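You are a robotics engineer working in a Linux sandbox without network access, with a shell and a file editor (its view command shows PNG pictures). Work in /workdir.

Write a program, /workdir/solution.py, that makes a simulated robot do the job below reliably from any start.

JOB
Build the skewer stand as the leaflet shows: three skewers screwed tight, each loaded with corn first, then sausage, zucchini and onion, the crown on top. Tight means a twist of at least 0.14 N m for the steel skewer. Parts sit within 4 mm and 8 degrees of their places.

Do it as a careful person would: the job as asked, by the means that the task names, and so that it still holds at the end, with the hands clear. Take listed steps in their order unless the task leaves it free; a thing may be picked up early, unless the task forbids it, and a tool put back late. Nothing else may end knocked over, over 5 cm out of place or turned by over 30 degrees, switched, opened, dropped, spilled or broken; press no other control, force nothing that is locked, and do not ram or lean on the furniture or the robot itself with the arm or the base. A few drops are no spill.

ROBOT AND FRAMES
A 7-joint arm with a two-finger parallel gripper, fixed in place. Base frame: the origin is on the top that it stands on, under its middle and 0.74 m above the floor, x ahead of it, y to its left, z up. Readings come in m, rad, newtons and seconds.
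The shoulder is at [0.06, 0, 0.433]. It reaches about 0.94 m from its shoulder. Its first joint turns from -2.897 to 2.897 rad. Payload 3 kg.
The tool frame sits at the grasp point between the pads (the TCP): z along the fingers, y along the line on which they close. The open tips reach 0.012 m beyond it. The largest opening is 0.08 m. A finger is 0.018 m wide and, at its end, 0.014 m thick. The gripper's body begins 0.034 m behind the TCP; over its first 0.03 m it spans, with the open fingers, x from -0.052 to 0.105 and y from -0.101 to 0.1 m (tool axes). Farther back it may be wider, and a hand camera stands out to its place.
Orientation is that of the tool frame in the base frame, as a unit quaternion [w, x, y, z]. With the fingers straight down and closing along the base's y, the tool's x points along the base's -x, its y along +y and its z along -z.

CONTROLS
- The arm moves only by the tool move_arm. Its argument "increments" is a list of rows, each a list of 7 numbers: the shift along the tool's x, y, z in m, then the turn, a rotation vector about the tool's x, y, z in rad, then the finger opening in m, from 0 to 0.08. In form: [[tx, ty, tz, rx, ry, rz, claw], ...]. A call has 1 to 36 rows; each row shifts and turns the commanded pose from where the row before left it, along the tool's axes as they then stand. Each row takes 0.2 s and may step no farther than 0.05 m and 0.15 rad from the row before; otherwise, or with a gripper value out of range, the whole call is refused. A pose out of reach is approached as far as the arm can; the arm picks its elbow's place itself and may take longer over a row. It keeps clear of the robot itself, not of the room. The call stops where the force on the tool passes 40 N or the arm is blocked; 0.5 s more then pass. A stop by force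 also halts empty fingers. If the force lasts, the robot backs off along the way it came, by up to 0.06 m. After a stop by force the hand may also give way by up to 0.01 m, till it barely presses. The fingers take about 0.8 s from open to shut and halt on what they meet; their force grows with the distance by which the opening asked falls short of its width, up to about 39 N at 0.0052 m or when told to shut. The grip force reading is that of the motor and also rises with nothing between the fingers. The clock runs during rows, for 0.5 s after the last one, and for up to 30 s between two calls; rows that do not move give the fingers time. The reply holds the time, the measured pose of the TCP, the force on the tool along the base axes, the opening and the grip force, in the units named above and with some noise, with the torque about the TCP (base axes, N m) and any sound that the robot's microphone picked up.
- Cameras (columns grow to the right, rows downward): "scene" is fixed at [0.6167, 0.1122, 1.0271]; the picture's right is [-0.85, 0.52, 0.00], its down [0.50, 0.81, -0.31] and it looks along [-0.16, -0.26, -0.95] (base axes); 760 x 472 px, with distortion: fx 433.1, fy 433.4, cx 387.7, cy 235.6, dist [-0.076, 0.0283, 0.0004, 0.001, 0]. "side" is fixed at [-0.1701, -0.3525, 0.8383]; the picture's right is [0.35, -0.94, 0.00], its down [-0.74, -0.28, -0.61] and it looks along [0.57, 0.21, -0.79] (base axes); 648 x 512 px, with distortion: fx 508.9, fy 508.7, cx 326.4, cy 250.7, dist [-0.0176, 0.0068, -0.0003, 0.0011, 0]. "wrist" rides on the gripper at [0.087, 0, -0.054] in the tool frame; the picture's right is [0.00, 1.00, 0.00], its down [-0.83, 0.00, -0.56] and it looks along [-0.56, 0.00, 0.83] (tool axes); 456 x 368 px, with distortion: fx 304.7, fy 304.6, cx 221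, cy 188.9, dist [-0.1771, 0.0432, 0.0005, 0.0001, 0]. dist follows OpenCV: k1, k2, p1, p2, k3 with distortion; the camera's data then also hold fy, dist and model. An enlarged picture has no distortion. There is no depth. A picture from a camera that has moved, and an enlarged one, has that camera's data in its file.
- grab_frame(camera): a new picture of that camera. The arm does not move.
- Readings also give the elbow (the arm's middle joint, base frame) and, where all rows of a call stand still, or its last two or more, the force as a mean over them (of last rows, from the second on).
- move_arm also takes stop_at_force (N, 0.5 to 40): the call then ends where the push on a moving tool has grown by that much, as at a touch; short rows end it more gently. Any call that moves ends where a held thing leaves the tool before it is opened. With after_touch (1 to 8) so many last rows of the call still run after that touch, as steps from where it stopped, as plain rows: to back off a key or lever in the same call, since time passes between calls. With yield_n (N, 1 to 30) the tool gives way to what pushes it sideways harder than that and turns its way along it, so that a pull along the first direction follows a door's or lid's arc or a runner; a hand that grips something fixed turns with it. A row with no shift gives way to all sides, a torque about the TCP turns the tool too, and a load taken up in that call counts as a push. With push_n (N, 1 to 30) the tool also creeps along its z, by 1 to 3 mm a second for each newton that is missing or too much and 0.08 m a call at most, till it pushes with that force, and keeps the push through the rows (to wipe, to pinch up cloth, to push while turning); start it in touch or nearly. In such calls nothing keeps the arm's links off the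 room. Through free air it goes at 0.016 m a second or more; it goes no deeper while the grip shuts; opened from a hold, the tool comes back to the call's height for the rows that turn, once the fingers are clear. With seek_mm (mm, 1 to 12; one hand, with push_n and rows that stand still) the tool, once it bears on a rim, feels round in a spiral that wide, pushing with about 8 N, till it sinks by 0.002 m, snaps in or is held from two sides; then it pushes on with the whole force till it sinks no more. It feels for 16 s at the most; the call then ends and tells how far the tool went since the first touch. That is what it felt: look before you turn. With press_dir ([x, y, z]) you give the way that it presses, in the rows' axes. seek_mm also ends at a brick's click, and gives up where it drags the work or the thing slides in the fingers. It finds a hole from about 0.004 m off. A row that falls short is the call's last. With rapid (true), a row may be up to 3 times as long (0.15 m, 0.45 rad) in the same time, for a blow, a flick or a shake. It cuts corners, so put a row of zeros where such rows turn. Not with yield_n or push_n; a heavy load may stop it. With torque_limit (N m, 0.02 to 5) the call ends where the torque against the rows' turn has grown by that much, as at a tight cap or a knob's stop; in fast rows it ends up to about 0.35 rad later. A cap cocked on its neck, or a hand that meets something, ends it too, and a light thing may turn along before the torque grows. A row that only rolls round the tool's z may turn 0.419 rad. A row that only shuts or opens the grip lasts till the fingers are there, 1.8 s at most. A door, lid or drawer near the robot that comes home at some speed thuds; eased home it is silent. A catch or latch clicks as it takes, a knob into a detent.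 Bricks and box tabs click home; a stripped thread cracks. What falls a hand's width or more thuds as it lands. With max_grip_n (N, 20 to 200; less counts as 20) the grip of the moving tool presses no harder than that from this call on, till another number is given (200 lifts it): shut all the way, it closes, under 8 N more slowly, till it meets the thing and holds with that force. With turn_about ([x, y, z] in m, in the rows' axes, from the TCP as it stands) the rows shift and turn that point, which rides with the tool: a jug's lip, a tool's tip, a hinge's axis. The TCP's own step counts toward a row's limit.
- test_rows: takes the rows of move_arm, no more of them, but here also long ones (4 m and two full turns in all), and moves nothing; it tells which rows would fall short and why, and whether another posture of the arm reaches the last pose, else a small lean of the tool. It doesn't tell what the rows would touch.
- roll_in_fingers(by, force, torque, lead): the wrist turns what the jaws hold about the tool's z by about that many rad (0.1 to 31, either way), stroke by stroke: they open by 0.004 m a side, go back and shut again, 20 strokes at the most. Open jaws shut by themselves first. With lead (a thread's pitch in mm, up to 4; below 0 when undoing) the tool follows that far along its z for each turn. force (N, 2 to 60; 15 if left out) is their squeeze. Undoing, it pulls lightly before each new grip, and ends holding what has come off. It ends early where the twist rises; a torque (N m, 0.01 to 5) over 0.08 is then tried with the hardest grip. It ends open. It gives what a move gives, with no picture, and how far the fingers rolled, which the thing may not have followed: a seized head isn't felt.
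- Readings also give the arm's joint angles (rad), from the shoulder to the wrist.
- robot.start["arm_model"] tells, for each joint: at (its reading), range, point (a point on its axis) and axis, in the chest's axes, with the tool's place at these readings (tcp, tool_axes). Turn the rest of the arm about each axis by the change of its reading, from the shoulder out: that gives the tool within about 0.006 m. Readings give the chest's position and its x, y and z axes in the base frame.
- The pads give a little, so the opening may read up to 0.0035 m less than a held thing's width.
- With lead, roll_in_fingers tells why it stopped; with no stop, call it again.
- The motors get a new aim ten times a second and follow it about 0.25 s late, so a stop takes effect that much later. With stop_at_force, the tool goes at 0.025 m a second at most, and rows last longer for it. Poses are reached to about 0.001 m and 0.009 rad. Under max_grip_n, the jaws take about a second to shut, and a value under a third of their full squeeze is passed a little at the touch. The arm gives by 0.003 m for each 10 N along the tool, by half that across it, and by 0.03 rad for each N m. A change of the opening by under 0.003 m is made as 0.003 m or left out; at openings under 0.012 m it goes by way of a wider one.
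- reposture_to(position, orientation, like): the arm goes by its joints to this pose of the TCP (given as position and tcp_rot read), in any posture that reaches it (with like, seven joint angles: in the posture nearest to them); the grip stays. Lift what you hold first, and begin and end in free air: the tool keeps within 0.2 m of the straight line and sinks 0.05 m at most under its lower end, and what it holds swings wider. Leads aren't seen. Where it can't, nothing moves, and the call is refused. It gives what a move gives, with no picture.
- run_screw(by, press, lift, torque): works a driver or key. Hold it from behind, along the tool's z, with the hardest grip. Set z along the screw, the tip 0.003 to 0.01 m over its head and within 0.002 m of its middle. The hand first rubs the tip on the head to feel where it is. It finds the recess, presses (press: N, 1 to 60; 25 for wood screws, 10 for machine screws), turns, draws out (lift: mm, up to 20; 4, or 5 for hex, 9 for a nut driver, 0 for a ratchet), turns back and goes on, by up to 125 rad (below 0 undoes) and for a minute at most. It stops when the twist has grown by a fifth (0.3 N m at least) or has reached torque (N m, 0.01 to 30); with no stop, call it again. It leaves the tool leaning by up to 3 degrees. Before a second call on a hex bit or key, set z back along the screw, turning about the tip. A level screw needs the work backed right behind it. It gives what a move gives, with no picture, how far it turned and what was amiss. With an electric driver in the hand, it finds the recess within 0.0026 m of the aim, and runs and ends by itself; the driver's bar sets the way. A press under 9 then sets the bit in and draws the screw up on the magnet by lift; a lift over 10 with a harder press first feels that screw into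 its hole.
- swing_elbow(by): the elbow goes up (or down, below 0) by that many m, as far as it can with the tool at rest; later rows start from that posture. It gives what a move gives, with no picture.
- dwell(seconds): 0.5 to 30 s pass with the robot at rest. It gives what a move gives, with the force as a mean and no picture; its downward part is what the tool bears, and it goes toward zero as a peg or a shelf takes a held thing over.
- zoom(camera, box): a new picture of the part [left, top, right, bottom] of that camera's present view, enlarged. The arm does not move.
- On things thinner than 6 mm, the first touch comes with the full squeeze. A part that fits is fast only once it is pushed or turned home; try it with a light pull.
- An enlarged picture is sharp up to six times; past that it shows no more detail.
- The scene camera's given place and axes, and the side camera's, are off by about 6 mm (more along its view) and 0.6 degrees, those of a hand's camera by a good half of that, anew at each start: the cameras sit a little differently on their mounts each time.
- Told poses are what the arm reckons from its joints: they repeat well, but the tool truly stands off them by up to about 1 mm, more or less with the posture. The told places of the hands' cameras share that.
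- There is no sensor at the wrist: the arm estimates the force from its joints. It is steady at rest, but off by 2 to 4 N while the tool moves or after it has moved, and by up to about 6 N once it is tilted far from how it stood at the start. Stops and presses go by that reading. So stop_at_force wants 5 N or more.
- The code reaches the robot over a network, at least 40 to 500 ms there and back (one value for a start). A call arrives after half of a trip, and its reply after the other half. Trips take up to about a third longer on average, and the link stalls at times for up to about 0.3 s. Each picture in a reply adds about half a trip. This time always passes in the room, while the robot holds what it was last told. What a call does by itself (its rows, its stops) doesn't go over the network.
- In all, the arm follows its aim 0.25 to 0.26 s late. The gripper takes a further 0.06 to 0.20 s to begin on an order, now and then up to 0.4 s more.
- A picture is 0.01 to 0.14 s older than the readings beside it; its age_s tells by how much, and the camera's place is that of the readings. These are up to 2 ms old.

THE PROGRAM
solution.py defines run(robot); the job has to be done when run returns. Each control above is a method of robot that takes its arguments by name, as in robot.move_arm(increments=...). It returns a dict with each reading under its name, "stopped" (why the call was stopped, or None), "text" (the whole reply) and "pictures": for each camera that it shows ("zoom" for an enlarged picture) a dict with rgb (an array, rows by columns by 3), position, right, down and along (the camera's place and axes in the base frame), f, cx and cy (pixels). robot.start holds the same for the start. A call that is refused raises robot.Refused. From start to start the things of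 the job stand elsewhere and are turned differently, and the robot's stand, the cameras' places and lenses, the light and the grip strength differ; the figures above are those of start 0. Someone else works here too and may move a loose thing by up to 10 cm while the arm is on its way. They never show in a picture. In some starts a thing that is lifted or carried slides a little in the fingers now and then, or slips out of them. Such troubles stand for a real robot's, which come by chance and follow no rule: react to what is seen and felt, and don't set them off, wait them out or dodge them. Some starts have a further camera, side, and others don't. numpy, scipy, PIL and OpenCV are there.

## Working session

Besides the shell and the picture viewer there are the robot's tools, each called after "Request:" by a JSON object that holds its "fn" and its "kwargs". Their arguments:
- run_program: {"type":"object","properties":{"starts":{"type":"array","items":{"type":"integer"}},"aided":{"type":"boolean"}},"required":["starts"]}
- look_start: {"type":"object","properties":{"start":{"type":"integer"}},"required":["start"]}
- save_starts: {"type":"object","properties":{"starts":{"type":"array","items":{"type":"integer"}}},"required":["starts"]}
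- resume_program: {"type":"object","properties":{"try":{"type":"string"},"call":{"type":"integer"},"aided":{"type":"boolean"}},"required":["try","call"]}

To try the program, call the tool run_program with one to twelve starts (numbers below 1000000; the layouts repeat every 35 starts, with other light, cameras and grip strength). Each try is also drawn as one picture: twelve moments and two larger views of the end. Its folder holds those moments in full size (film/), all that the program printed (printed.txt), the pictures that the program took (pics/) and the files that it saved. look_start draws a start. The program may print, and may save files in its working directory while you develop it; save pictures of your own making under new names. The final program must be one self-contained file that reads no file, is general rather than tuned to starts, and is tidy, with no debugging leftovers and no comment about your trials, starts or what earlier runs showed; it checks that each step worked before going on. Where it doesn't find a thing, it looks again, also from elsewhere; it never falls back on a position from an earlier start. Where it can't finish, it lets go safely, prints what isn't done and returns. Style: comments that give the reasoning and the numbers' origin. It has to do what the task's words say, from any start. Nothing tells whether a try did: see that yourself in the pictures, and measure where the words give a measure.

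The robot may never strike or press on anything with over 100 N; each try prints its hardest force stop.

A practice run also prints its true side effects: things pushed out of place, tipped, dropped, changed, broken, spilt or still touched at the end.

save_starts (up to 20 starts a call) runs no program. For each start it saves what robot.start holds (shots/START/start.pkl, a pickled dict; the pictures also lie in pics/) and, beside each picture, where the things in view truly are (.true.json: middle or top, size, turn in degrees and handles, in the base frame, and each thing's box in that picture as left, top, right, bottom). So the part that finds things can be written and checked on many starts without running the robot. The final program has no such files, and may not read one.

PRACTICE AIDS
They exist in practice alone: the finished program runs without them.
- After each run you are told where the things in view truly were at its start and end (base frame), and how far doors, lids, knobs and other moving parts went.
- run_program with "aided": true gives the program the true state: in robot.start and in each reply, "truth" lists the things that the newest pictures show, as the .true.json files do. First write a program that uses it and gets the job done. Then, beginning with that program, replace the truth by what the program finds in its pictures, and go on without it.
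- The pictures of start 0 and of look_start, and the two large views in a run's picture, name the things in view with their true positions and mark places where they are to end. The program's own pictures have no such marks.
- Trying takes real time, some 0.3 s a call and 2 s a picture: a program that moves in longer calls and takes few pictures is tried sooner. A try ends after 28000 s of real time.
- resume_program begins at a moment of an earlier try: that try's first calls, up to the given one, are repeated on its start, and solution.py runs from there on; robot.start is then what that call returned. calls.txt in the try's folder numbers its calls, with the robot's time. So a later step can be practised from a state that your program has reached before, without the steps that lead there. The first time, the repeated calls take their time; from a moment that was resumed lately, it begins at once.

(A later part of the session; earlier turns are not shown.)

```bash
cd /workdir; ls; ls src dev runs; wc -l src/*.py; cat src/a_base.py src/b_view.py
```

```text
dev
pics
runs
shots
solution.py
src
start0
dev:
aid.py
ba0.py
c0.py
common.py
corners.pkl
data.py
dims.py
e1.py
e10.py
e11.py
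e12.py
e13.py
e2.py
e3.py
e4.py
e5.py
e6.py
e7.py
e8.py
e9.py
hand.py
lib.py
mk.py
mont.py
rooms.pkl
sv.py
t0.py
t1.py
t10.py
t11.py
t12.py
t13.py
t14.py
t15.py
t16.py
t17.py
t18.py
t2.py
t3.py
t4.py
t5.py
t6.py
t7.py
t8.py
t8b.py
t9.py

runs:
003_start1
004_start1
005_start1
006_start1
007_start1
008_start1
009_start2
010_start2
011_start1
012_start1
013_start0
013_start24
013_start5
013_start8
014_start1
014_start10
014_start14
014_start16
014_start17
014_start19
014_start2
014_start25
014_start3
014_start34
014_start4
014_start7
015_start26
016_start1
016_start19
016_start24
016_start26
016_start5

src:
a_base.py
b_view.py
c_room.py
d_fit.py
e_spot.py
e_tshapes.py
f_world.py
g_arm.py
h_plan.py
   79 src/a_base.py
   99 src/b_view.py
   85 src/c_room.py
  128 src/d_fit.py
  131 src/e_spot.py
   19 src/e_tshapes.py
  179 src/f_world.py
  114 src/g_arm.py
  144 src/h_plan.py
  978 total
"""Build the upright skewer stand of the leaflet.

The hand camera surveys the table, is calibrated on the pan, and then looks at each part
again just before it is taken and just before it is put on. Lengths are in m, angles in
rad; a pose is a 4 x 4 matrix. Sizes of parts, room and hand were measured in calibrated
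pictures, except where a comment names the robot's description.
"""
from collections import namedtuple
from itertools import product

import cv2
import numpy as np
from scipy.spatial import cKDTree
from scipy.spatial.transform import Rotation

UP = np.array([0.0, 0.0, 1.0])
TURN = 2 * np.pi


# ---------------------------------------------------------------------------- geometry

def pose(position=(0, 0, 0), turn=(0, 0, 0)):
    """A pose from a position and either a rotation vector or a matrix of axes."""
    result = np.eye(4)
    result[:3, :3] = turn if np.ndim(turn) == 2 else Rotation.from_rotvec(turn).as_matrix()
    result[:3, 3] = position
    return result


def place(frame, points):
    return np.asarray(points) @ frame[:3, :3].T + frame[:3, 3]


def inverse(frame):
    return pose(-frame[:3, 3] @ frame[:3, :3], frame[:3, :3].T)


def shifted(frame, by):
    return pose(by) @ frame


def rotation_vector(matrix):
    return Rotation.from_matrix(matrix[:3, :3]).as_rotvec()


def heading(vector):
    return np.arctan2(vector[1], vector[0])


def level(angle):
    """The level unit vector with this heading."""
    return np.stack([np.cos(angle), np.sin(angle), np.zeros_like(angle)], -1)


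def wrap(angle, period=TURN):
    return (angle + period / 2) % period - period / 2


def tilt(frame):
    return np.arccos(np.clip(frame[2, 2], -1, 1))


def apart(a, b):
    """Distance on the table's plane."""
    return np.linalg.norm(np.asarray(a)[..., :2] - np.asarray(b)[..., :2], axis=-1)


def circle(radius, height, count=48, centre=(0, 0, 0)):
    return radius * level(np.arange(count) * TURN / count) + height * UP + centre


def line(start, end, step):
    count = int(np.ceil(np.linalg.norm(np.subtract(end, start)) / step)) + 1
    return np.linspace(start, end, count)


def ramp(value, low, high):
    """0 at low, 1 at high and straight between."""
    return np.clip((value - low) / (high - low), 0, 1)


# ---------------------------------------------------------------------------- pictures

class Camera:
    """What all pictures of the hand camera share: its true seat and its colour cast."""

    def __init__(self, start):
        model = start["arm_model"]
        tool = pose(start["position"], np.transpose(model["tool_axes"]))
        self.seat = inverse(tool) @ self.told_pose(start["pictures"]["wrist"])
        self.error = np.eye(4)
        self.doubt = 0.005  # how far the told place may be off until it is calibrated
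        self.wood = np.zeros(2)

    @staticmethod
    def told_pose(picture):
        axes = np.stack([picture[name] for name in ("right", "down", "along")], 1)
        return pose(picture["position"], Rotation.from_matrix(axes).as_matrix())


class View:
    """One picture of the hand camera, read by points in the base frame."""

    def __init__(self, picture, camera, opening):
        self.camera, self.opening = camera, opening
        self.told = camera.told_pose(picture)
        self.tool = self.told @ inverse(camera.seat)
        self.focal = np.array([picture["f"], picture.get("fy", picture["f"])])
        self.middle = np.array([picture["cx"], picture["cy"]])
        self.distortion = picture.get("dist", (0, 0, 0, 0, 0))
        self.rgb = cv2.GaussianBlur(picture["rgb"].astype(np.float32), (0, 0), 0.7)
        self.open = np.ones(self.rgb.shape[:2], np.uint8)
        self.open[:2], self.open[-2:], self.open[:, :2], self.open[:, -2:] = 0, 0, 0, 0
        for side in (-1, 1):
            self.hide(place(self.tool, self.finger(side)))

    def finger(self, side):
        """Corners round a finger, in tool axes, grown by the doubt in the camera's seat."""
        grow, inner = self.camera.doubt, self.opening / 2
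        return [(x * (0.011 + grow), side * (inner + y), z)
                for x in (-1, 1)
                for y, z in ((-grow, 0.013 + grow), (0.016 + grow, 0.013 + grow),
                             (-grow, -0.03), (0.03 + grow, -0.03))]

    def hide(self, corners):
        """Leave out the part of the picture that a near body with these corners covers."""
        hull = cv2.convexHull(np.round(self.pixels(corners)).astype(np.int32))
        cv2.fillConvexPoly(self.open, hull, 0)

    @property
    def pose(self):
        return self.told @ self.camera.error

    @property
    def eye(self):
        return self.pose[:3, 3]

    def pixels(self, points, error=None):
        frame = self.pose if error is None else self.told @ error
        local = (np.asarray(points) - frame[:3, 3]) @ frame[:3, :3]
        flat = local[..., :2] / np.maximum(local[..., 2:], 1e-4)
        # The lens model holds only inside the picture: keep what lies far out, far out.
        x, y = flat[..., 0].clip(-3, 3), flat[..., 1].clip(-3, 3)
        k1, k2, p1, p2, k3 = self.distortion
        r2 = np.minimum(x * x + y * y, 1.6)
        gain = 1 + r2 * (k1 + r2 * (k2 + r2 * k3))
        bent = np.stack([x * gain + 2 * p1 * x * y + p2 * (r2 + 2 * x * x),
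                         y * gain + 2 * p2 * x * y + p1 * (r2 + 2 * y * y)], -1)
        return bent * self.focal + self.middle

    def read(self, pixels):
        """Colours at a grid of pixels, and whether each is in open view."""
        grid = np.atleast_2d(pixels.T).T.astype(np.float32).reshape(len(pixels), -1, 2)
        rgb = cv2.remap(self.rgb, grid, None, cv2.INTER_LINEAR, borderMode=cv2.BORDER_REPLICATE)
        seen = cv2.remap(self.open, grid, None, cv2.INTER_NEAREST) > 0
        return rgb.reshape(*pixels.shape[:-1], 3), seen.reshape(pixels.shape[:-1])

    def tones(self, points):
        """Brightness, warmth and pinkness at these points, and whether each is seen.

        All three are logarithms, so shadow changes only the first. Warmth (red over blue)
        and pinkness (red and blue over green) count from the table's wood, which takes out
        the colour cast of the light and the camera.
        """
        rgb, seen = self.read(self.pixels(points))
        red, green, blue = np.moveaxis(np.log(rgb + 4), -1, 0)
        return Tones((red + green + blue) / 3, red - blue - self.camera.wood[0],
                     red + blue - 2 * green - self.camera.wood[1], seen)


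Tones = namedtuple("Tones", "bright warm pink seen")


def plan_grid(centre, half, cell, height):
    """Points of a level square, as rows by columns by 3."""
    steps = np.arange(-half, half + cell / 2, cell)
    x, y = np.meshgrid(steps + centre[0], steps + centre[1])
    return np.stack([x, y, np.full_like(x, height)], -1)
```

```bash
cd /workdir; cat src/c_room.py src/d_fit.py
```

```text
# ---------------------------------------------------------------------------- the room

def plan_of(views, cell):
    """A plan of the table's plane: each cell has the tones of the view most nearly above."""
    points = plan_grid((0.3, 0.0), 0.95, cell, 0.0)
    nearest = np.full(points.shape[:2], np.inf)
    layers = np.zeros((3, *nearest.shape), np.float32)
    for view in views:
        tones = view.tones(points)
        distance = np.where(tones.seen, apart(points, view.eye), np.inf)
        layers = np.where(distance < nearest, tones[:3], layers)
        nearest = np.minimum(nearest, distance)
    return points, Tones(*layers, np.isfinite(nearest))


def wood_colour(views):
    """Warmth and pinkness of the table: of all bright colours near the robot, the commonest."""
    points, plan = plan_of(views, 0.01)
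    near = plan.seen & (apart(points, (0, 0)) < 0.6)
    near &= plan.bright > np.percentile(plan.bright[near], 80) - 0.7
    near &= plan.warm > np.percentile(plan.warm[near], 35)
    return views[0].camera.wood + [np.median(plan.warm[near]), np.median(plan.pink[near])]


# The table stands in a corner. Its own axes start there: x along the side wall, y along the
# back wall. The leaflet, an A3 card, leans towards the back wall.
TABLE_DEPTH = 0.795
LEAFLET_FROM, LEAFLET_TO, LEAFLET_FOOT = 0.232, 0.662, 0.19
LEAFLET_LEAN, LEAFLET_TOP = np.radians(30), 0.26
LEAFLET = np.array([(LEAFLET_FOOT - height * np.tan(LEAFLET_LEAN), side, height) for side, height in (
    (LEAFLET_FROM, 0), (LEAFLET_TO, 0), (LEAFLET_TO, LEAFLET_TOP), (LEAFLET_FROM, LEAFLET_TOP))])
BOARD_HEIGHT = 0.009
BOARD = np.array([[0.207, 0.112, -0.01], [0.498, 0.33, BOARD_HEIGHT]])  # the cutting board
WORK_WIDTH = 0.92  # beyond it stand the jars and the leaflet of another job
BORDERS = [  # where the wood ends at something pale, with the wood on the left
    ((0.05, 0, 0), (TABLE_DEPTH - 0.02, 0, 0)),
    ((LEAFLET_FOOT, LEAFLET_TO, 0), (LEAFLET_FOOT, LEAFLET_FROM, 0)),
    ((-0.005, 0.95, 0), (-0.005, 0.02, 0)),
]


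def find_corner(views):
    """The pose of the table's corner, from a search of all places and headings."""
    cell = 0.01
    points, plan = plan_of(views, cell)
    wood = np.where(plan.seen, ramp(plan.warm, -0.4, -0.15) - 0.5, 0).astype(np.float32)
    wood[plan.warm > 0.55] = 0  # floor and cupboards are browner still and tell nothing
    best_score, best = -np.inf, None
    for angle in np.radians(np.arange(0, 360, 2)):
        pattern = np.zeros((201, 201), np.float32)
        for (start, end), step in product(BORDERS, (-4, -3, -2, -1, 1, 2, 3, 4)):
            inward = level(heading(np.subtract(end, start)) + TURN / 4)
            strip = place(pose(turn=angle * UP), line(start, end, cell) + step * cell * inward)
            column, row, _ = np.round(strip / cell).astype(int).T + 100
            pattern[row, column] = np.sign(step)
        score = cv2.filter2D(wood, -1, pattern, borderType=cv2.BORDER_CONSTANT)
        if score.max() > best_score:
            best_score, best = score.max(), pose(points.reshape(-1, 3)[score.argmax()], angle * UP)
    return best


def corner_shape(eye):
    """The foot of the side wall and of the leaflet: the two that the hand comes close to."""
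    return np.vstack([straight_edge(start, end, COOLER, 0.006) for start, end in BORDERS[:2]])


def leaflet_shape(eye):
    a, b, c, d = LEAFLET
    return np.vstack([straight_edge(a, b, WARMER, 0.008), straight_edge(b, c, DARKER, 0.004),
                      straight_edge(c, d, ANY, 0.008), straight_edge(d, a, DARKER, 0.004)])


def board_shape(eye):
    corners = Box(*BOARD).corners[[1, 5, 7, 3, 1]]
    return np.vstack([straight_edge(start, end, WARMER, 0.006) for start, end in zip(corners, corners[1:])])


def find_room(views):
    """Leaflet and board stand square to the walls, but not always in the same place."""
    corner = fit(corner_shape, find_corner(views), views, (0.01, 0.01, 0, 0, 0, 0.025), 0.03, slack=0.002).pose
    leaflet = fit(leaflet_shape, corner, views, (0.005, 0.025, 0, 0, 0, 0.005), 0.06, slack=0.002).pose
    board = fit(board_shape, corner, views, (0.012, 0.012, 0, 0, 0, 0.005), 0.03, slack=0.002).pose
    return Room(corner, leaflet, board)


# ---------------------------------------------------------------------------- fitting outlines

# A shape is a function of the eye's place (in the shape's axes) that lists the edges in sight.
# Walking along an edge, its inside is on the left. The contrast says how brightness, warmth
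# and pinkness change from the inside out; ANY takes whatever change there is.
ANY, BRIGHTER, DARKER, WARMER, COOLER = (0, 0, 0), (1, 0, 0), (-1, 0, 0), (0, 1, 0), (0, -1, 0)
TONE_AXES = np.array([[1 / 3, 1 / 3, 1 / 3], [1, 0, -1], [1, -2, 1]])
CLEAR_EDGE = 0.12  # change over two pixels; grain alone stays under half of it
Fit = namedtuple("Fit", "pose support count")


def edge(points, along, contrast):
    return np.hstack([points, np.broadcast_to(along, np.shape(points)),
                      np.broadcast_to(contrast, np.shape(points))])


def straight_edge(start, end, contrast, step=0.002):
    return edge(line(start, end, step), np.subtract(end, start), contrast)


def round_edge(radius, height, contrast, centre=(0, 0, 0), count=48, keep=None):
    """A level circle; keep picks its points by their outward directions and places."""
    outward, points = circle(1, 0, count), circle(radius, height, count, centre)
    edges = edge(points, np.cross(UP, outward), contrast)
    return edges if keep is None else edges[keep(outward, points)]


def facing(eye, low, high):
    """Picks the points of a circle by the cosine between their outward direction and the eye."""
    def keep(outward, points):
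        sight = (eye - points) / np.linalg.norm(eye - points, axis=1, keepdims=True)
        cosine = (outward * sight).sum(1)
        return (cosine >= low) & (cosine <= high)
    return keep


class Probe:
    """Strength of the picture's edges across each point of a shape, as a view shows it."""

    def __init__(self, view, shape, frame, reach):
        edges = shape(place(inverse(frame), view.eye))
        body, along, contrast = edges[:, :3], edges[:, 3:6], edges[:, 6:]
        pixels = view.pixels(place(frame, body))
        tangent = view.pixels(place(frame, body + 1e-4 * along)) - pixels
        tangent /= np.linalg.norm(tangent, axis=1, keepdims=True) + 1e-12
        normal = tangent[:, ::-1] * [-1, 1]
        depth = np.linalg.norm(place(frame, body) - view.eye, axis=1)
        self.scale = np.median(depth) / view.focal[0]  # m for each pixel
        self.half = int(np.clip(reach / self.scale, 3, 45))
        across = np.arange(-self.half - 1, self.half + 2)[None, :, None] * normal[:, None]
        strips = [view.read(pixels[:, None] + across + side * tangent[:, None]) for side in (-1.5, 0, 1.5)]
        rgb, seen = np.mean([strip[0] for strip in strips], 0), strips[1][1]
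        slope = (rgb[:, 2:] - rgb[:, :-2]) / (rgb.mean(1, keepdims=True) + 8) @ TONE_AXES.T
        strength = np.where(contrast.any(1)[:, None], (slope * contrast[:, None]).sum(2),
                            np.linalg.norm(slope * [1, 0.7, 0.5], axis=2))
        strength *= seen[:, 2:] & seen[:, :-2]
        use = seen[:, self.half - 1:self.half + 4].all(1)
        self.strength, self.use = strength[use], use
        # How far each point moves across its edge, in pixels, as the shape's pose (six
        # numbers) and the camera's seat (six more) change.
        nudges = [pose(step[:3], step[3:]) for step in np.eye(6) * 1e-5]
        moved = [view.pixels(place(frame @ nudge, body)) for nudge in nudges]
        moved += [view.pixels(place(frame, body), view.camera.error @ nudge) for nudge in nudges]
        self.gain = ((np.array(moved) - pixels) * normal).sum(2).T[use] / 1e-5

    def score(self, changes, blur):
        """For each trial change, how much edge there is within blur (m) of the moved points."""
        width = max(blur / self.scale, 0.5)
        near = cv2.dilate(self.strength.clip(0, 2.5 * CLEAR_EDGE), np.ones((1, 1 + 2 * int(width / 2))))
        near = cv2.GaussianBlur(near, (2 * int(width) + 3, 1), width / 2 + 0.3)
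        near[:, [0, -1]] = 0
        index = np.round(changes @ self.gain.T).astype(int).clip(-self.half, self.half) + self.half
        return near[np.arange(len(near)), index].sum(1)

    def peaks(self):
        """Where the best edge lies for each point (m, outward), and whether it is a clear one."""
        strength, rows = self.strength, np.arange(len(self.strength))
        offset = np.arange(-self.half, self.half + 1)
        index = (strength * np.exp(-0.5 * (offset / self.half) ** 2))[:, 1:-1].argmax(1) + 1
        before, peak, after = (strength[rows, index + k] for k in (-1, 0, 1))
        fine = 0.5 * (after - before) / np.maximum(2 * peak - before - after, 1e-6)
        clear = (peak > CLEAR_EDGE / 2) & (peak >= before) & (peak >= after)
        return (offset[index] + fine.clip(-0.5, 0.5)) * self.scale, clear * ramp(peak, 0, CLEAR_EDGE)


def fit(shape, guess, views, doubt, reach, seat_doubt=np.zeros(6), slack=0.0004):
    """Move a shape from its guessed pose till its edges lie on those in the views.

    doubt holds the spreads of the guess (shifts, then turns, in the shape's axes; 0 holds
    one fast) and reach how far its edges may be off. With seat_doubt the camera's seat is
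    corrected too. slack is how far a real edge may lie from the ideal one.
    """
    camera, seat = views[0].camera, views[0].camera.error
    spread, change = np.r_[doubt, seat_doubt], np.zeros(12)

    def probes(within):
        camera.error = seat @ pose(change[6:9], change[9:])
        frame = guess @ pose(change[:3], change[3:6])
        found = (Probe(view, shape, frame, within) for view in views)
        return frame, [probe for probe in found if len(probe.gain) >= 8]

    # Textures hold many false edges, so random trials of the whole outline come first,
    # ever closer round the best so far.
    random = np.random.default_rng(0)
    for share in (1, 0.5, 0.25):
        seen = probes(reach * share)[1]
        trials = random.normal(size=(1500, 12)) * spread * share
        trials[0] = 0
        score = sum((probe.score(trials, reach * share / 5) for probe in seen), np.zeros(len(trials)))
        change += trials[score.argmax()]
    # Then least squares. Errors along an outline are not independent: a view counts as a
    # dozen points, however many were read.
    for share in (4, 3, 2, 1.5, 1, 1):
        normal, right = np.eye(12), -change / np.maximum(spread, 1e-12)
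        for probe in probes(max(2 * slack * share, 0.0))[1]:
            offset, clear = probe.peaks()
            limit = max(slack, probe.scale / 2)
            weight = clear / (1 + (offset / (limit * share)) ** 2) ** 2 * 12 / len(offset) / limit ** 2
            gain = probe.gain * probe.scale * spread
            normal, right = normal + gain.T * weight @ gain, right + gain.T * weight @ offset
        change += np.linalg.solve(normal, right) * spread
    frame, seen = probes(2 * slack)
    hits = [(clear > 0.5) & (abs(offset) < max(2 * slack, 1.2 * probe.scale))
            for probe in seen for offset, clear in [probe.peaks()]]
    hits = np.concatenate(hits + [np.zeros(0)])
    return Fit(frame, hits.mean() if len(hits) else 0.0, len(hits))
```

```bash
cd /workdir; cat src/e_spot.py src/e_tshapes.py src/f_world.py
```

```text
# ---------------------------------------------------------------------------- the parts

# Every part's own axes start at the middle of its underside, with z up.
PAN_RADIUS, PAN_HEIGHT = 0.085, 0.018
HANDLE_END, HANDLE_SIDE, HANDLE_UNDERSIDE = 0.1074, 0.02, 0.012
STUD_CIRCLE, STUD_TOP = 0.042, 0.025
FOOT_RADIUS, FOOT_HEIGHT = 0.0135, 0.018
ROD_RADIUS, SKEWER_LENGTH = 0.003, 0.156
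HOLE_RADIUS = 0.0042

# cut and skin: warmth and pinkness of the cut face and of the side.
Food = namedtuple("Food", "radius height cut skin")
FOODS = {  # in the leaflet's order
    "corn": Food(0.023, 0.028, (0.5, -0.62), (0.7, -0.8)),
    "sausage": Food(0.016, 0.026, (-0.08, 0.38), (0.5, 0.5)),
    "zucchini": Food(0.0215, 0.022, (-0.36, -0.17), (-0.2, -0.7)),
    "onion": Food(0.023, 0.024, (-0.56, 0.3), (-0.4, 1.0)),
}
Sighting = namedtuple("Sighting", "score pose")
CELL = 0.0015


def ring_mean(layer, inner, outer, cell=CELL):
    """For each cell of a plan, the layer's mean over a ring round it."""
    distance = apart(plan_grid((0, 0), np.ceil(outer / cell) * cell, cell, 0), (0, 0))
    kernel = ramp(distance, outer + cell / 2, outer - cell / 2)
    kernel *= ramp(distance, inner - cell / 2, inner + cell / 2) if inner else 1
    return cv2.filter2D(layer.astype(np.float32), -1, kernel / kernel.sum(), borderType=cv2.BORDER_CONSTANT)


def summits(score, points, least, spacing, cell=CELL):
    """The places where a score peaks above least, best first."""
    size = 2 * int(spacing / cell) + 1
    score = score.astype(np.float32)
    tops = (score >= cv2.dilate(score, np.ones((size, size)))) & (score > least)
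    return sorted(zip(score[tops], points[tops]), key=lambda top: -top[0])


def likeness(tones, colour, warm_spread, pink_spread):
    return tones.seen * np.exp(-0.5 * (((tones.warm - colour[0]) / warm_spread) ** 2
                                       + ((tones.pink - colour[1]) / pink_spread) ** 2))


def steel(tones):
    """Bare steel mirrors the ceiling: it is far cooler than wood, and not dark."""
    return tones.seen * ramp(tones.warm, -0.25, -0.45)


def spot_food(view, kind, centre, half):
    """Slices lying flat: a disc of the cut face's colour with a dark hole, which lids lack."""
    food = FOODS[kind]
    inner = 0.014 if kind == "corn" else 0.006  # corn has a pale core

    def face(tones):
        return likeness(tones, food.cut, *((0.5, 0.35) if kind == "corn" else (0.25, 0.15)))

    points = plan_grid(centre, half, CELL, food.height + BOARD_HEIGHT / 2)
    tones = view.tones(points)
    hole = ring_mean(tones.bright, 0.006, 0.009) - ring_mean(tones.bright, 0, 0.003)
    score = ring_mean(face(tones), inner, food.radius - 0.004) * hole.clip(0, 1)
    found = []
    for _, point in summits(score, points, 0.08, 0.012):
        # Edges and print pass that test on average; a slice passes it on all eight sides.
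        rim = view.tones(circle(0.0075, 0, 32, point))
        ring = view.tones(circle((inner + food.radius - 0.004) / 2, 0, 32, point))
        depth = rim.bright.reshape(8, -1).mean(1).min() - view.tones(circle(0.002, 0, 8, point)).bright.mean()
        sides = np.sort(face(ring).reshape(8, -1).mean(1))
        value = rim.seen.all() * ramp(depth, 0.03, 0.25) * (sides.mean() + sides[1]) / 2
        found.append(Sighting(value, pose(point - (food.height + BOARD_HEIGHT / 2) * UP)))
    return found


def spot_skewers(view, centre, half):
    """Standing skewers: the foot's top is a small cool disc with warmer things all round."""
    points = plan_grid(centre, half, CELL, FOOT_HEIGHT)
    tones = view.tones(points)
    step = ring_mean(tones.warm, 0.016, 0.021) - ring_mean(tones.warm, 0.005, 0.012)
    score = ring_mean(steel(tones), 0.005, 0.012) * ramp(step, 0.1, 0.7)
    score *= ramp(ring_mean(steel(tones), 0.017, 0.022), 0.5, 0.15)
    score *= ramp(ring_mean(tones.pink, 0.005, 0.012), 0.4, 0.25) * (ring_mean(tones.seen, 0, 0.018) > 0.9)
    return [Sighting(value, pose(point - FOOT_HEIGHT * UP))
            for value, point in summits(score, points, 0.2, 0.015)]


def spot_crown(view, centre, half):
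    """A red knob with three steel arms round it."""
    points = plan_grid(centre, half, CELL, 0.03)
    tones = view.tones(points)
    red = tones.seen * ramp(tones.pink, 0.25, 0.6)
    found = []
    for _, point in summits(ring_mean(red, 0, 0.007) - ring_mean(red, 0.016, 0.022), points, 0.3, 0.015):
        angles = np.radians(np.arange(0, 360, 3))
        spokes = level(angles)[:, None] * np.linspace(0.018, 0.036, 8)[:, None] + [*point[:2], 0.004]
        around = view.tones(spokes)
        arms = (steel(around) + 0.4 * ~around.seen).mean(1).reshape(3, -1).mean(0)
        contrast = arms - np.roll(arms, len(arms) // 2)
        contrast = contrast + np.roll(contrast, 1) + np.roll(contrast, -1)
        if contrast.max() / 3 > 0.2:
            found.append(Sighting(contrast.max() / 3, pose([*point[:2], 0], angles[contrast.argmax()] * UP)))
    return found


def spot_pan(view, centre, half):
    """A large dark, colourless disc; x points along its handle."""
    cell = 0.003
    points = plan_grid(centre, half, cell, PAN_HEIGHT)
    tones = view.tones(points)
    if not tones.seen.any():
        return []
    usual = np.percentile(tones.bright[tones.seen], 75)

    def iron(tones):
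        return steel(tones) * ramp(tones.bright, usual - 0.3, usual - 0.6)

    score = ring_mean(iron(tones), 0.068, 0.082, cell) - ring_mean(iron(tones), 0.089, 0.103, cell)
    found = []
    for value, point in summits(score, points, 0.45, 0.05, cell):
        angles = np.radians(np.arange(0, 360, 2))
        tab = np.array(list(product(np.linspace(0.09, 0.104, 4), np.linspace(-0.018, 0.018, 9), [-0.003])))
        handle = iron(view.tones(np.array([place(pose(point, a * UP), tab) for a in angles]))).mean(1)
        found.append(Sighting(value * handle.max(), pose(point - PAN_HEIGHT * UP, angles[handle.argmax()] * UP)))
    return found


def spot(view, kind, centre, half, least=0.3):
    """Parts of a kind that the view shows in a square round a place, best first."""
    special = {"pan": spot_pan, "skewer": spot_skewers, "crown": spot_crown}
    found = special[kind](view, centre, half) if kind in special else spot_food(view, kind, centre, half)
    return sorted((one for one in found if one.score >= least), key=lambda one: -one.score)


def pan_shape(eye):
    """The dark pan's outline against the table: its rim and the handle that is flush with it."""
    contrast = np.add(BRIGHTER, 0.5 * np.array(WARMER))

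    def beside_handle(low, high):
        return lambda outward, points: facing(eye, low, high)(outward, points) & (outward[:, 0] < 0.95)

    edges = [round_edge(PAN_RADIUS, PAN_HEIGHT, contrast, count=120, keep=beside_handle(-1, 0)),
             round_edge(PAN_RADIUS, 0.0, contrast, count=120, keep=beside_handle(0.1, 1))]
    for start, end in (((0.087, -HANDLE_SIDE), (HANDLE_END - 0.003, -HANDLE_SIDE)),
                       ((HANDLE_END - 0.003, HANDLE_SIDE), (0.087, HANDLE_SIDE)),
                       ((HANDLE_END, -0.016), (HANDLE_END, 0.016))):
        along = np.subtract(end, start)
        side_in_sight = (eye[:2] - start) @ [along[1], -along[0]] > 0
        height = HANDLE_UNDERSIDE if side_in_sight else PAN_HEIGHT
        edges.append(straight_edge((*start, height), (*end, height), contrast, 0.001 if along[0] else 0.004))
    return np.vstack(edges)


# ---------------------------------------------------------------------------- clearance

SHOULDER = np.array([0.06, 0.0, 0.433])  # from the robot's description
# Twist is the hand's heading less that of the arm; at 0 the camera is on the robot's side.
# The last joint allows -119 to 209 degrees, of which 14 at each end are kept in reserve.
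TWIST_MIDDLE, TWIST_PLAY = np.radians(45), np.radians(150)
PLATE = np.array([[-0.19, -0.13, 0.06], [0.157, 0.217, 0.102]])  # the robot's foot plate
AMPLE = 0.03  # any wider gap is as good as this one


class Box:
    """A block in some frame's axes, with its edges rounded by a radius."""

    def __init__(self, low, high, frame=np.eye(4), rounding=0.0):
        self.pose, self.rounding = frame @ pose(np.add(low, high) / 2), rounding
        self.half = (np.subtract(high, low) / 2 - rounding).clip(0)
        self.corners = place(self.pose, np.unique(self.half * list(product((-1, 1), repeat=3)), axis=0))

    def distance_within(self, points):
        """Distance of points given in the block's own axes; below 0 inside."""
        beyond = abs(points) - self.half
        return np.linalg.norm(beyond.clip(0), axis=-1) + beyond.max(-1).clip(max=0) - self.rounding

    def distance(self, points):
        return self.distance_within(place(inverse(self.pose), points))


def hand_boxes(opening):
    """The hand and wrist in tool axes."""
    boxes = [
        Box((-0.022, -0.102, -0.10), (0.022, 0.102, -0.034), rounding=0.008),  # body
        Box((-0.053, -0.015, -0.083), (-0.02, 0.015, -0.045), rounding=0.003),  # cable socket
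        Box((0.02, -0.005, -0.098), (0.085, 0.005, -0.071)),  # camera stalk
        Box((-0.013,) * 3, (0.013,) * 3, pose((0.094, 0, -0.068), (0, -0.597, 0))),  # camera
        Box((-0.044, -0.044, -0.156), (0.044, 0.044, -0.104), rounding=0.026),  # last link
        Box((-0.03, -0.094, -0.145), (0.03, 0, -0.10), rounding=0.02),  # its grip
        Box((-0.007, 0.03, -0.128), (0.007, 0.098, -0.09), rounding=0.007),  # the cable
        Box((-0.046, -0.046, -0.30), (0.046, 0.046, -0.11), rounding=0.046),  # its motor
    ]
    for side in (pose(), pose(turn=np.pi * UP)):
        boxes.append(Box((-0.009, opening / 2, -0.012), (0.009, opening / 2 + 0.014, 0.012), side))
        boxes.append(Box((-0.011, opening / 2, -0.037), (0.011, opening / 2 + 0.027, -0.012), side))
    return boxes


def part_boxes(kind, frame):
    if kind == "crown":
        return [Box((-0.01, -0.01, 0), (STUD_CIRCLE + 0.011, 0.01, 0.008), frame @ pose(turn=k * TURN / 3 * UP))
                for k in range(3)]
    sizes = [FOODS[kind][:2]] if kind in FOODS else [(FOOT_RADIUS, FOOT_HEIGHT), (ROD_RADIUS, SKEWER_LENGTH)]
    return [Box((-radius, -radius, 0), (radius, radius, height), frame, radius / 2.5) for radius, height in sizes]


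def part_points(kind, frame):
    """Points on a part's surface, close enough together that no finger fits between."""
    if kind == "pan":
        handle = line((0.108, -0.02, PAN_HEIGHT), (0.108, 0.02, PAN_HEIGHT), 0.01)
        points = [circle(PAN_RADIUS, PAN_HEIGHT, 48), handle, circle(STUD_CIRCLE, STUD_TOP, 6)[1::2]]
    elif kind == "skewer":
        points = [circle(FOOT_RADIUS, FOOT_HEIGHT, 8)]
        points += [line(foot, foot + (SKEWER_LENGTH - 0.002) * UP, 0.012) for foot in circle(ROD_RADIUS, 0.002, 3)]
    elif kind == "crown":
        points = [circle(0.011, 0.006, 6, ring) for ring in circle(STUD_CIRCLE, 0, 3)] + [circle(0.01, 0.034, 6)]
    else:
        food = FOODS[kind]
        points = [circle(food.radius, height, 14) for height in (0, food.height / 2, food.height)]
        points.append(circle(food.radius / 2, food.height, 6))
    return place(frame, np.vstack(points))


def unit(vectors):
    return vectors / (np.linalg.norm(vectors, axis=-1, keepdims=True) + 1e-12)


def dot(a, b):
    return (a * b).sum(-1, keepdims=True)


class Posture:
    """The arm's posture, with the elbow straight up, for each of some tool poses.

    The lengths are those of the arm's model: 0.327 from shoulder to elbow, 0.393 on to the
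    wrist, 0.088 across to the last joint and 0.207 along that to the TCP. The forearm's own
    axis runs 0.212 rad steeper than the line from elbow to wrist.
    """
    UPPER, FORE, STRETCHED = 0.3266, 0.3928, 0.7194

    def __init__(self, tools):
        axis = tools[:, :3, 2]
        behind = tools[:, :3, 3] - 0.207 * axis
        hinge = left = unit(np.cross(UP, behind - SHOULDER))
        for _ in range(4):
            aside = unit(np.cross(hinge, axis))
            wrist = behind + 0.088 * aside
            span = np.linalg.norm(wrist - SHOULDER, axis=1, keepdims=True)
            out, left = (wrist - SHOULDER) / span, unit(np.cross(UP, wrist - SHOULDER))
            above = np.cross(out, left)
            bend = np.arccos(((span ** 2 + self.FORE ** 2 - self.UPPER ** 2) / (2 * span * self.FORE)).clip(-1, 1))
            forearm = np.cos(bend + 0.212) * out - np.sin(bend + 0.212) * above
            # Where forearm and tool are nearly in line, the elbow gives way instead of the hinge.
            across = np.cross(forearm, axis)
            hinge = unit(across * np.sign(dot(across, left)) + 0.25 * left)
        elbow = wrist - self.FORE * (np.cos(bend) * out - np.sin(bend) * above)
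        self.span = span[:, 0]
        self.wrist_bend = np.arctan2(dot(np.cross(forearm, axis), hinge), dot(forearm, axis))[:, 0]
        self.twist = np.arctan2(-dot(tools[:, :3, 0], hinge), dot(tools[:, :3, 0], aside))[:, 0]
        balls = [(wrist - back * forearm + side * hinge, 0.05)  # the forearm bulges to the left
                 for back in (0, 0.08, 0.16) for side in (0, 0.075)]
        balls += [(wrist - back * forearm, 0.065) for back in (0.24, 0.32)]
        balls += [(elbow + side * left, 0.07) for side in (-0.05, 0.05)]
        self.balls = np.stack([centre for centre, _ in balls], 1)
        self.radii = np.array([radius for _, radius in balls])

    def possible(self):
        """Whether the joints allow each pose: their ranges in the model, less a margin."""
        return ((self.span > 0.222) & (self.span < self.STRETCHED - 0.003) & (self.wrist_bend > -0.45)
                & (abs(wrap(self.twist - TWIST_MIDDLE)) < TWIST_PLAY))


class Room:
    """What stands fast: blocks, and points on the edges that could poke the hand's flat sides."""

    def __init__(self, corner, leaflet, board):
        self.corner, self.frames = corner, (leaflet, board)
        slope = pose((LEAFLET_FOOT, 0, 0), (0, -LEAFLET_LEAN, 0))
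        length = LEAFLET_TOP / np.cos(LEAFLET_LEAN)
        self.leaflet = Box((-0.13, LEAFLET_FROM, 0), (0, LEAFLET_TO, length), leaflet @ slope)
        self.board, self.plate = Box(*BOARD, board), Box(*PLATE)
        self.fixtures = [
            Box((-1, -1, -1), (2, 0, 2), corner),  # side wall
            Box((-1, -1, -1), (-0.005, 2, 2), corner),  # back wall
            Box((-1, 0.3, 0.23), (0.03, 2, 2), corner),  # its window frame
            self.leaflet,
            Box((-0.13, WORK_WIDTH, 0), (0, 2, length), corner @ slope),  # the other leaflet
            Box((0, WORK_WIDTH, 0), (0.52, 2, 0.13), corner),  # the jars
        ]
        self.robot = [self.plate, Box((-0.085, -0.085, -0.43), (0.085, 0.085, 0.1), pose(SHOULDER), 0.085)]
        rim = self.plate.corners[[1, 3, 7, 5, 1]]
        self.points = np.vstack([line(*place(leaflet, LEAFLET[side]), 0.006) for side in ([0, 3], [1, 2])]
                                + [line(a, b, 0.012) - drop * UP for a, b in zip(rim, rim[1:]) for drop in (0, 0.04)])

    def distance(self, points, blocks=None):
        return np.min([block.distance(points) for block in blocks or self.fixtures + self.robot], 0)

    def headroom(self, points):
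        """How far points are above the table or the cutting board."""
        return np.minimum(points[..., 2], self.board.distance(points))

    def in_line(self, eye, point):
        """Whether neither the leaflet nor the plate lies between an eye and a point."""
        return self.distance(line(eye, point, 0.005), [self.leaflet, self.plate]).min() > 0

    def on_table(self, point, margin=0.0):
        x, y, _ = place(inverse(self.corner), point)
        return margin < x < TABLE_DEPTH - margin and margin < y < WORK_WIDTH - margin

    def clearance(self, tools, boxes, points):
        """For each tool pose, the least gap from arm and boxes to the room or these points."""
        gap = least_over_corners(self.distance, tools, boxes)
        points, arm = np.vstack([points, self.points]), Posture(tools)
        to_points = cKDTree(points[points[:, 2] > PLATE[1, 2] + 0.001]).query(arm.balls)[0]
        gap = np.minimum(gap, (np.minimum(self.distance(arm.balls, self.fixtures), to_points) - arm.radii).min(1))
        tree = cKDTree(points)
        for box in boxes:
            frames = tools @ box.pose
            near = tree.query_ball_point(frames[:, :3, 3], np.linalg.norm(box.half) + box.rounding + AMPLE)
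            owner = np.repeat(np.arange(len(tools)), [len(some) for some in near])
            offset = points[np.concatenate(near).astype(int)] - frames[owner, :3, 3]
            np.minimum.at(gap, owner, box.distance_within(np.einsum("ni,nij->nj", offset, frames[owner, :3, :3])))
        return np.minimum(gap, AMPLE)


def least_over_corners(distance, tools, boxes):
    """For each tool pose, the least of a distance over the rounded corners of these boxes."""
    corners = np.vstack([box.corners for box in boxes])
    rounding = np.concatenate([np.full(len(box.corners), box.rounding) for box in boxes])
    return (distance(corners @ tools[:, :3, :3].transpose(0, 2, 1) + tools[:, None, :3, 3]) - rounding).min(1)
```

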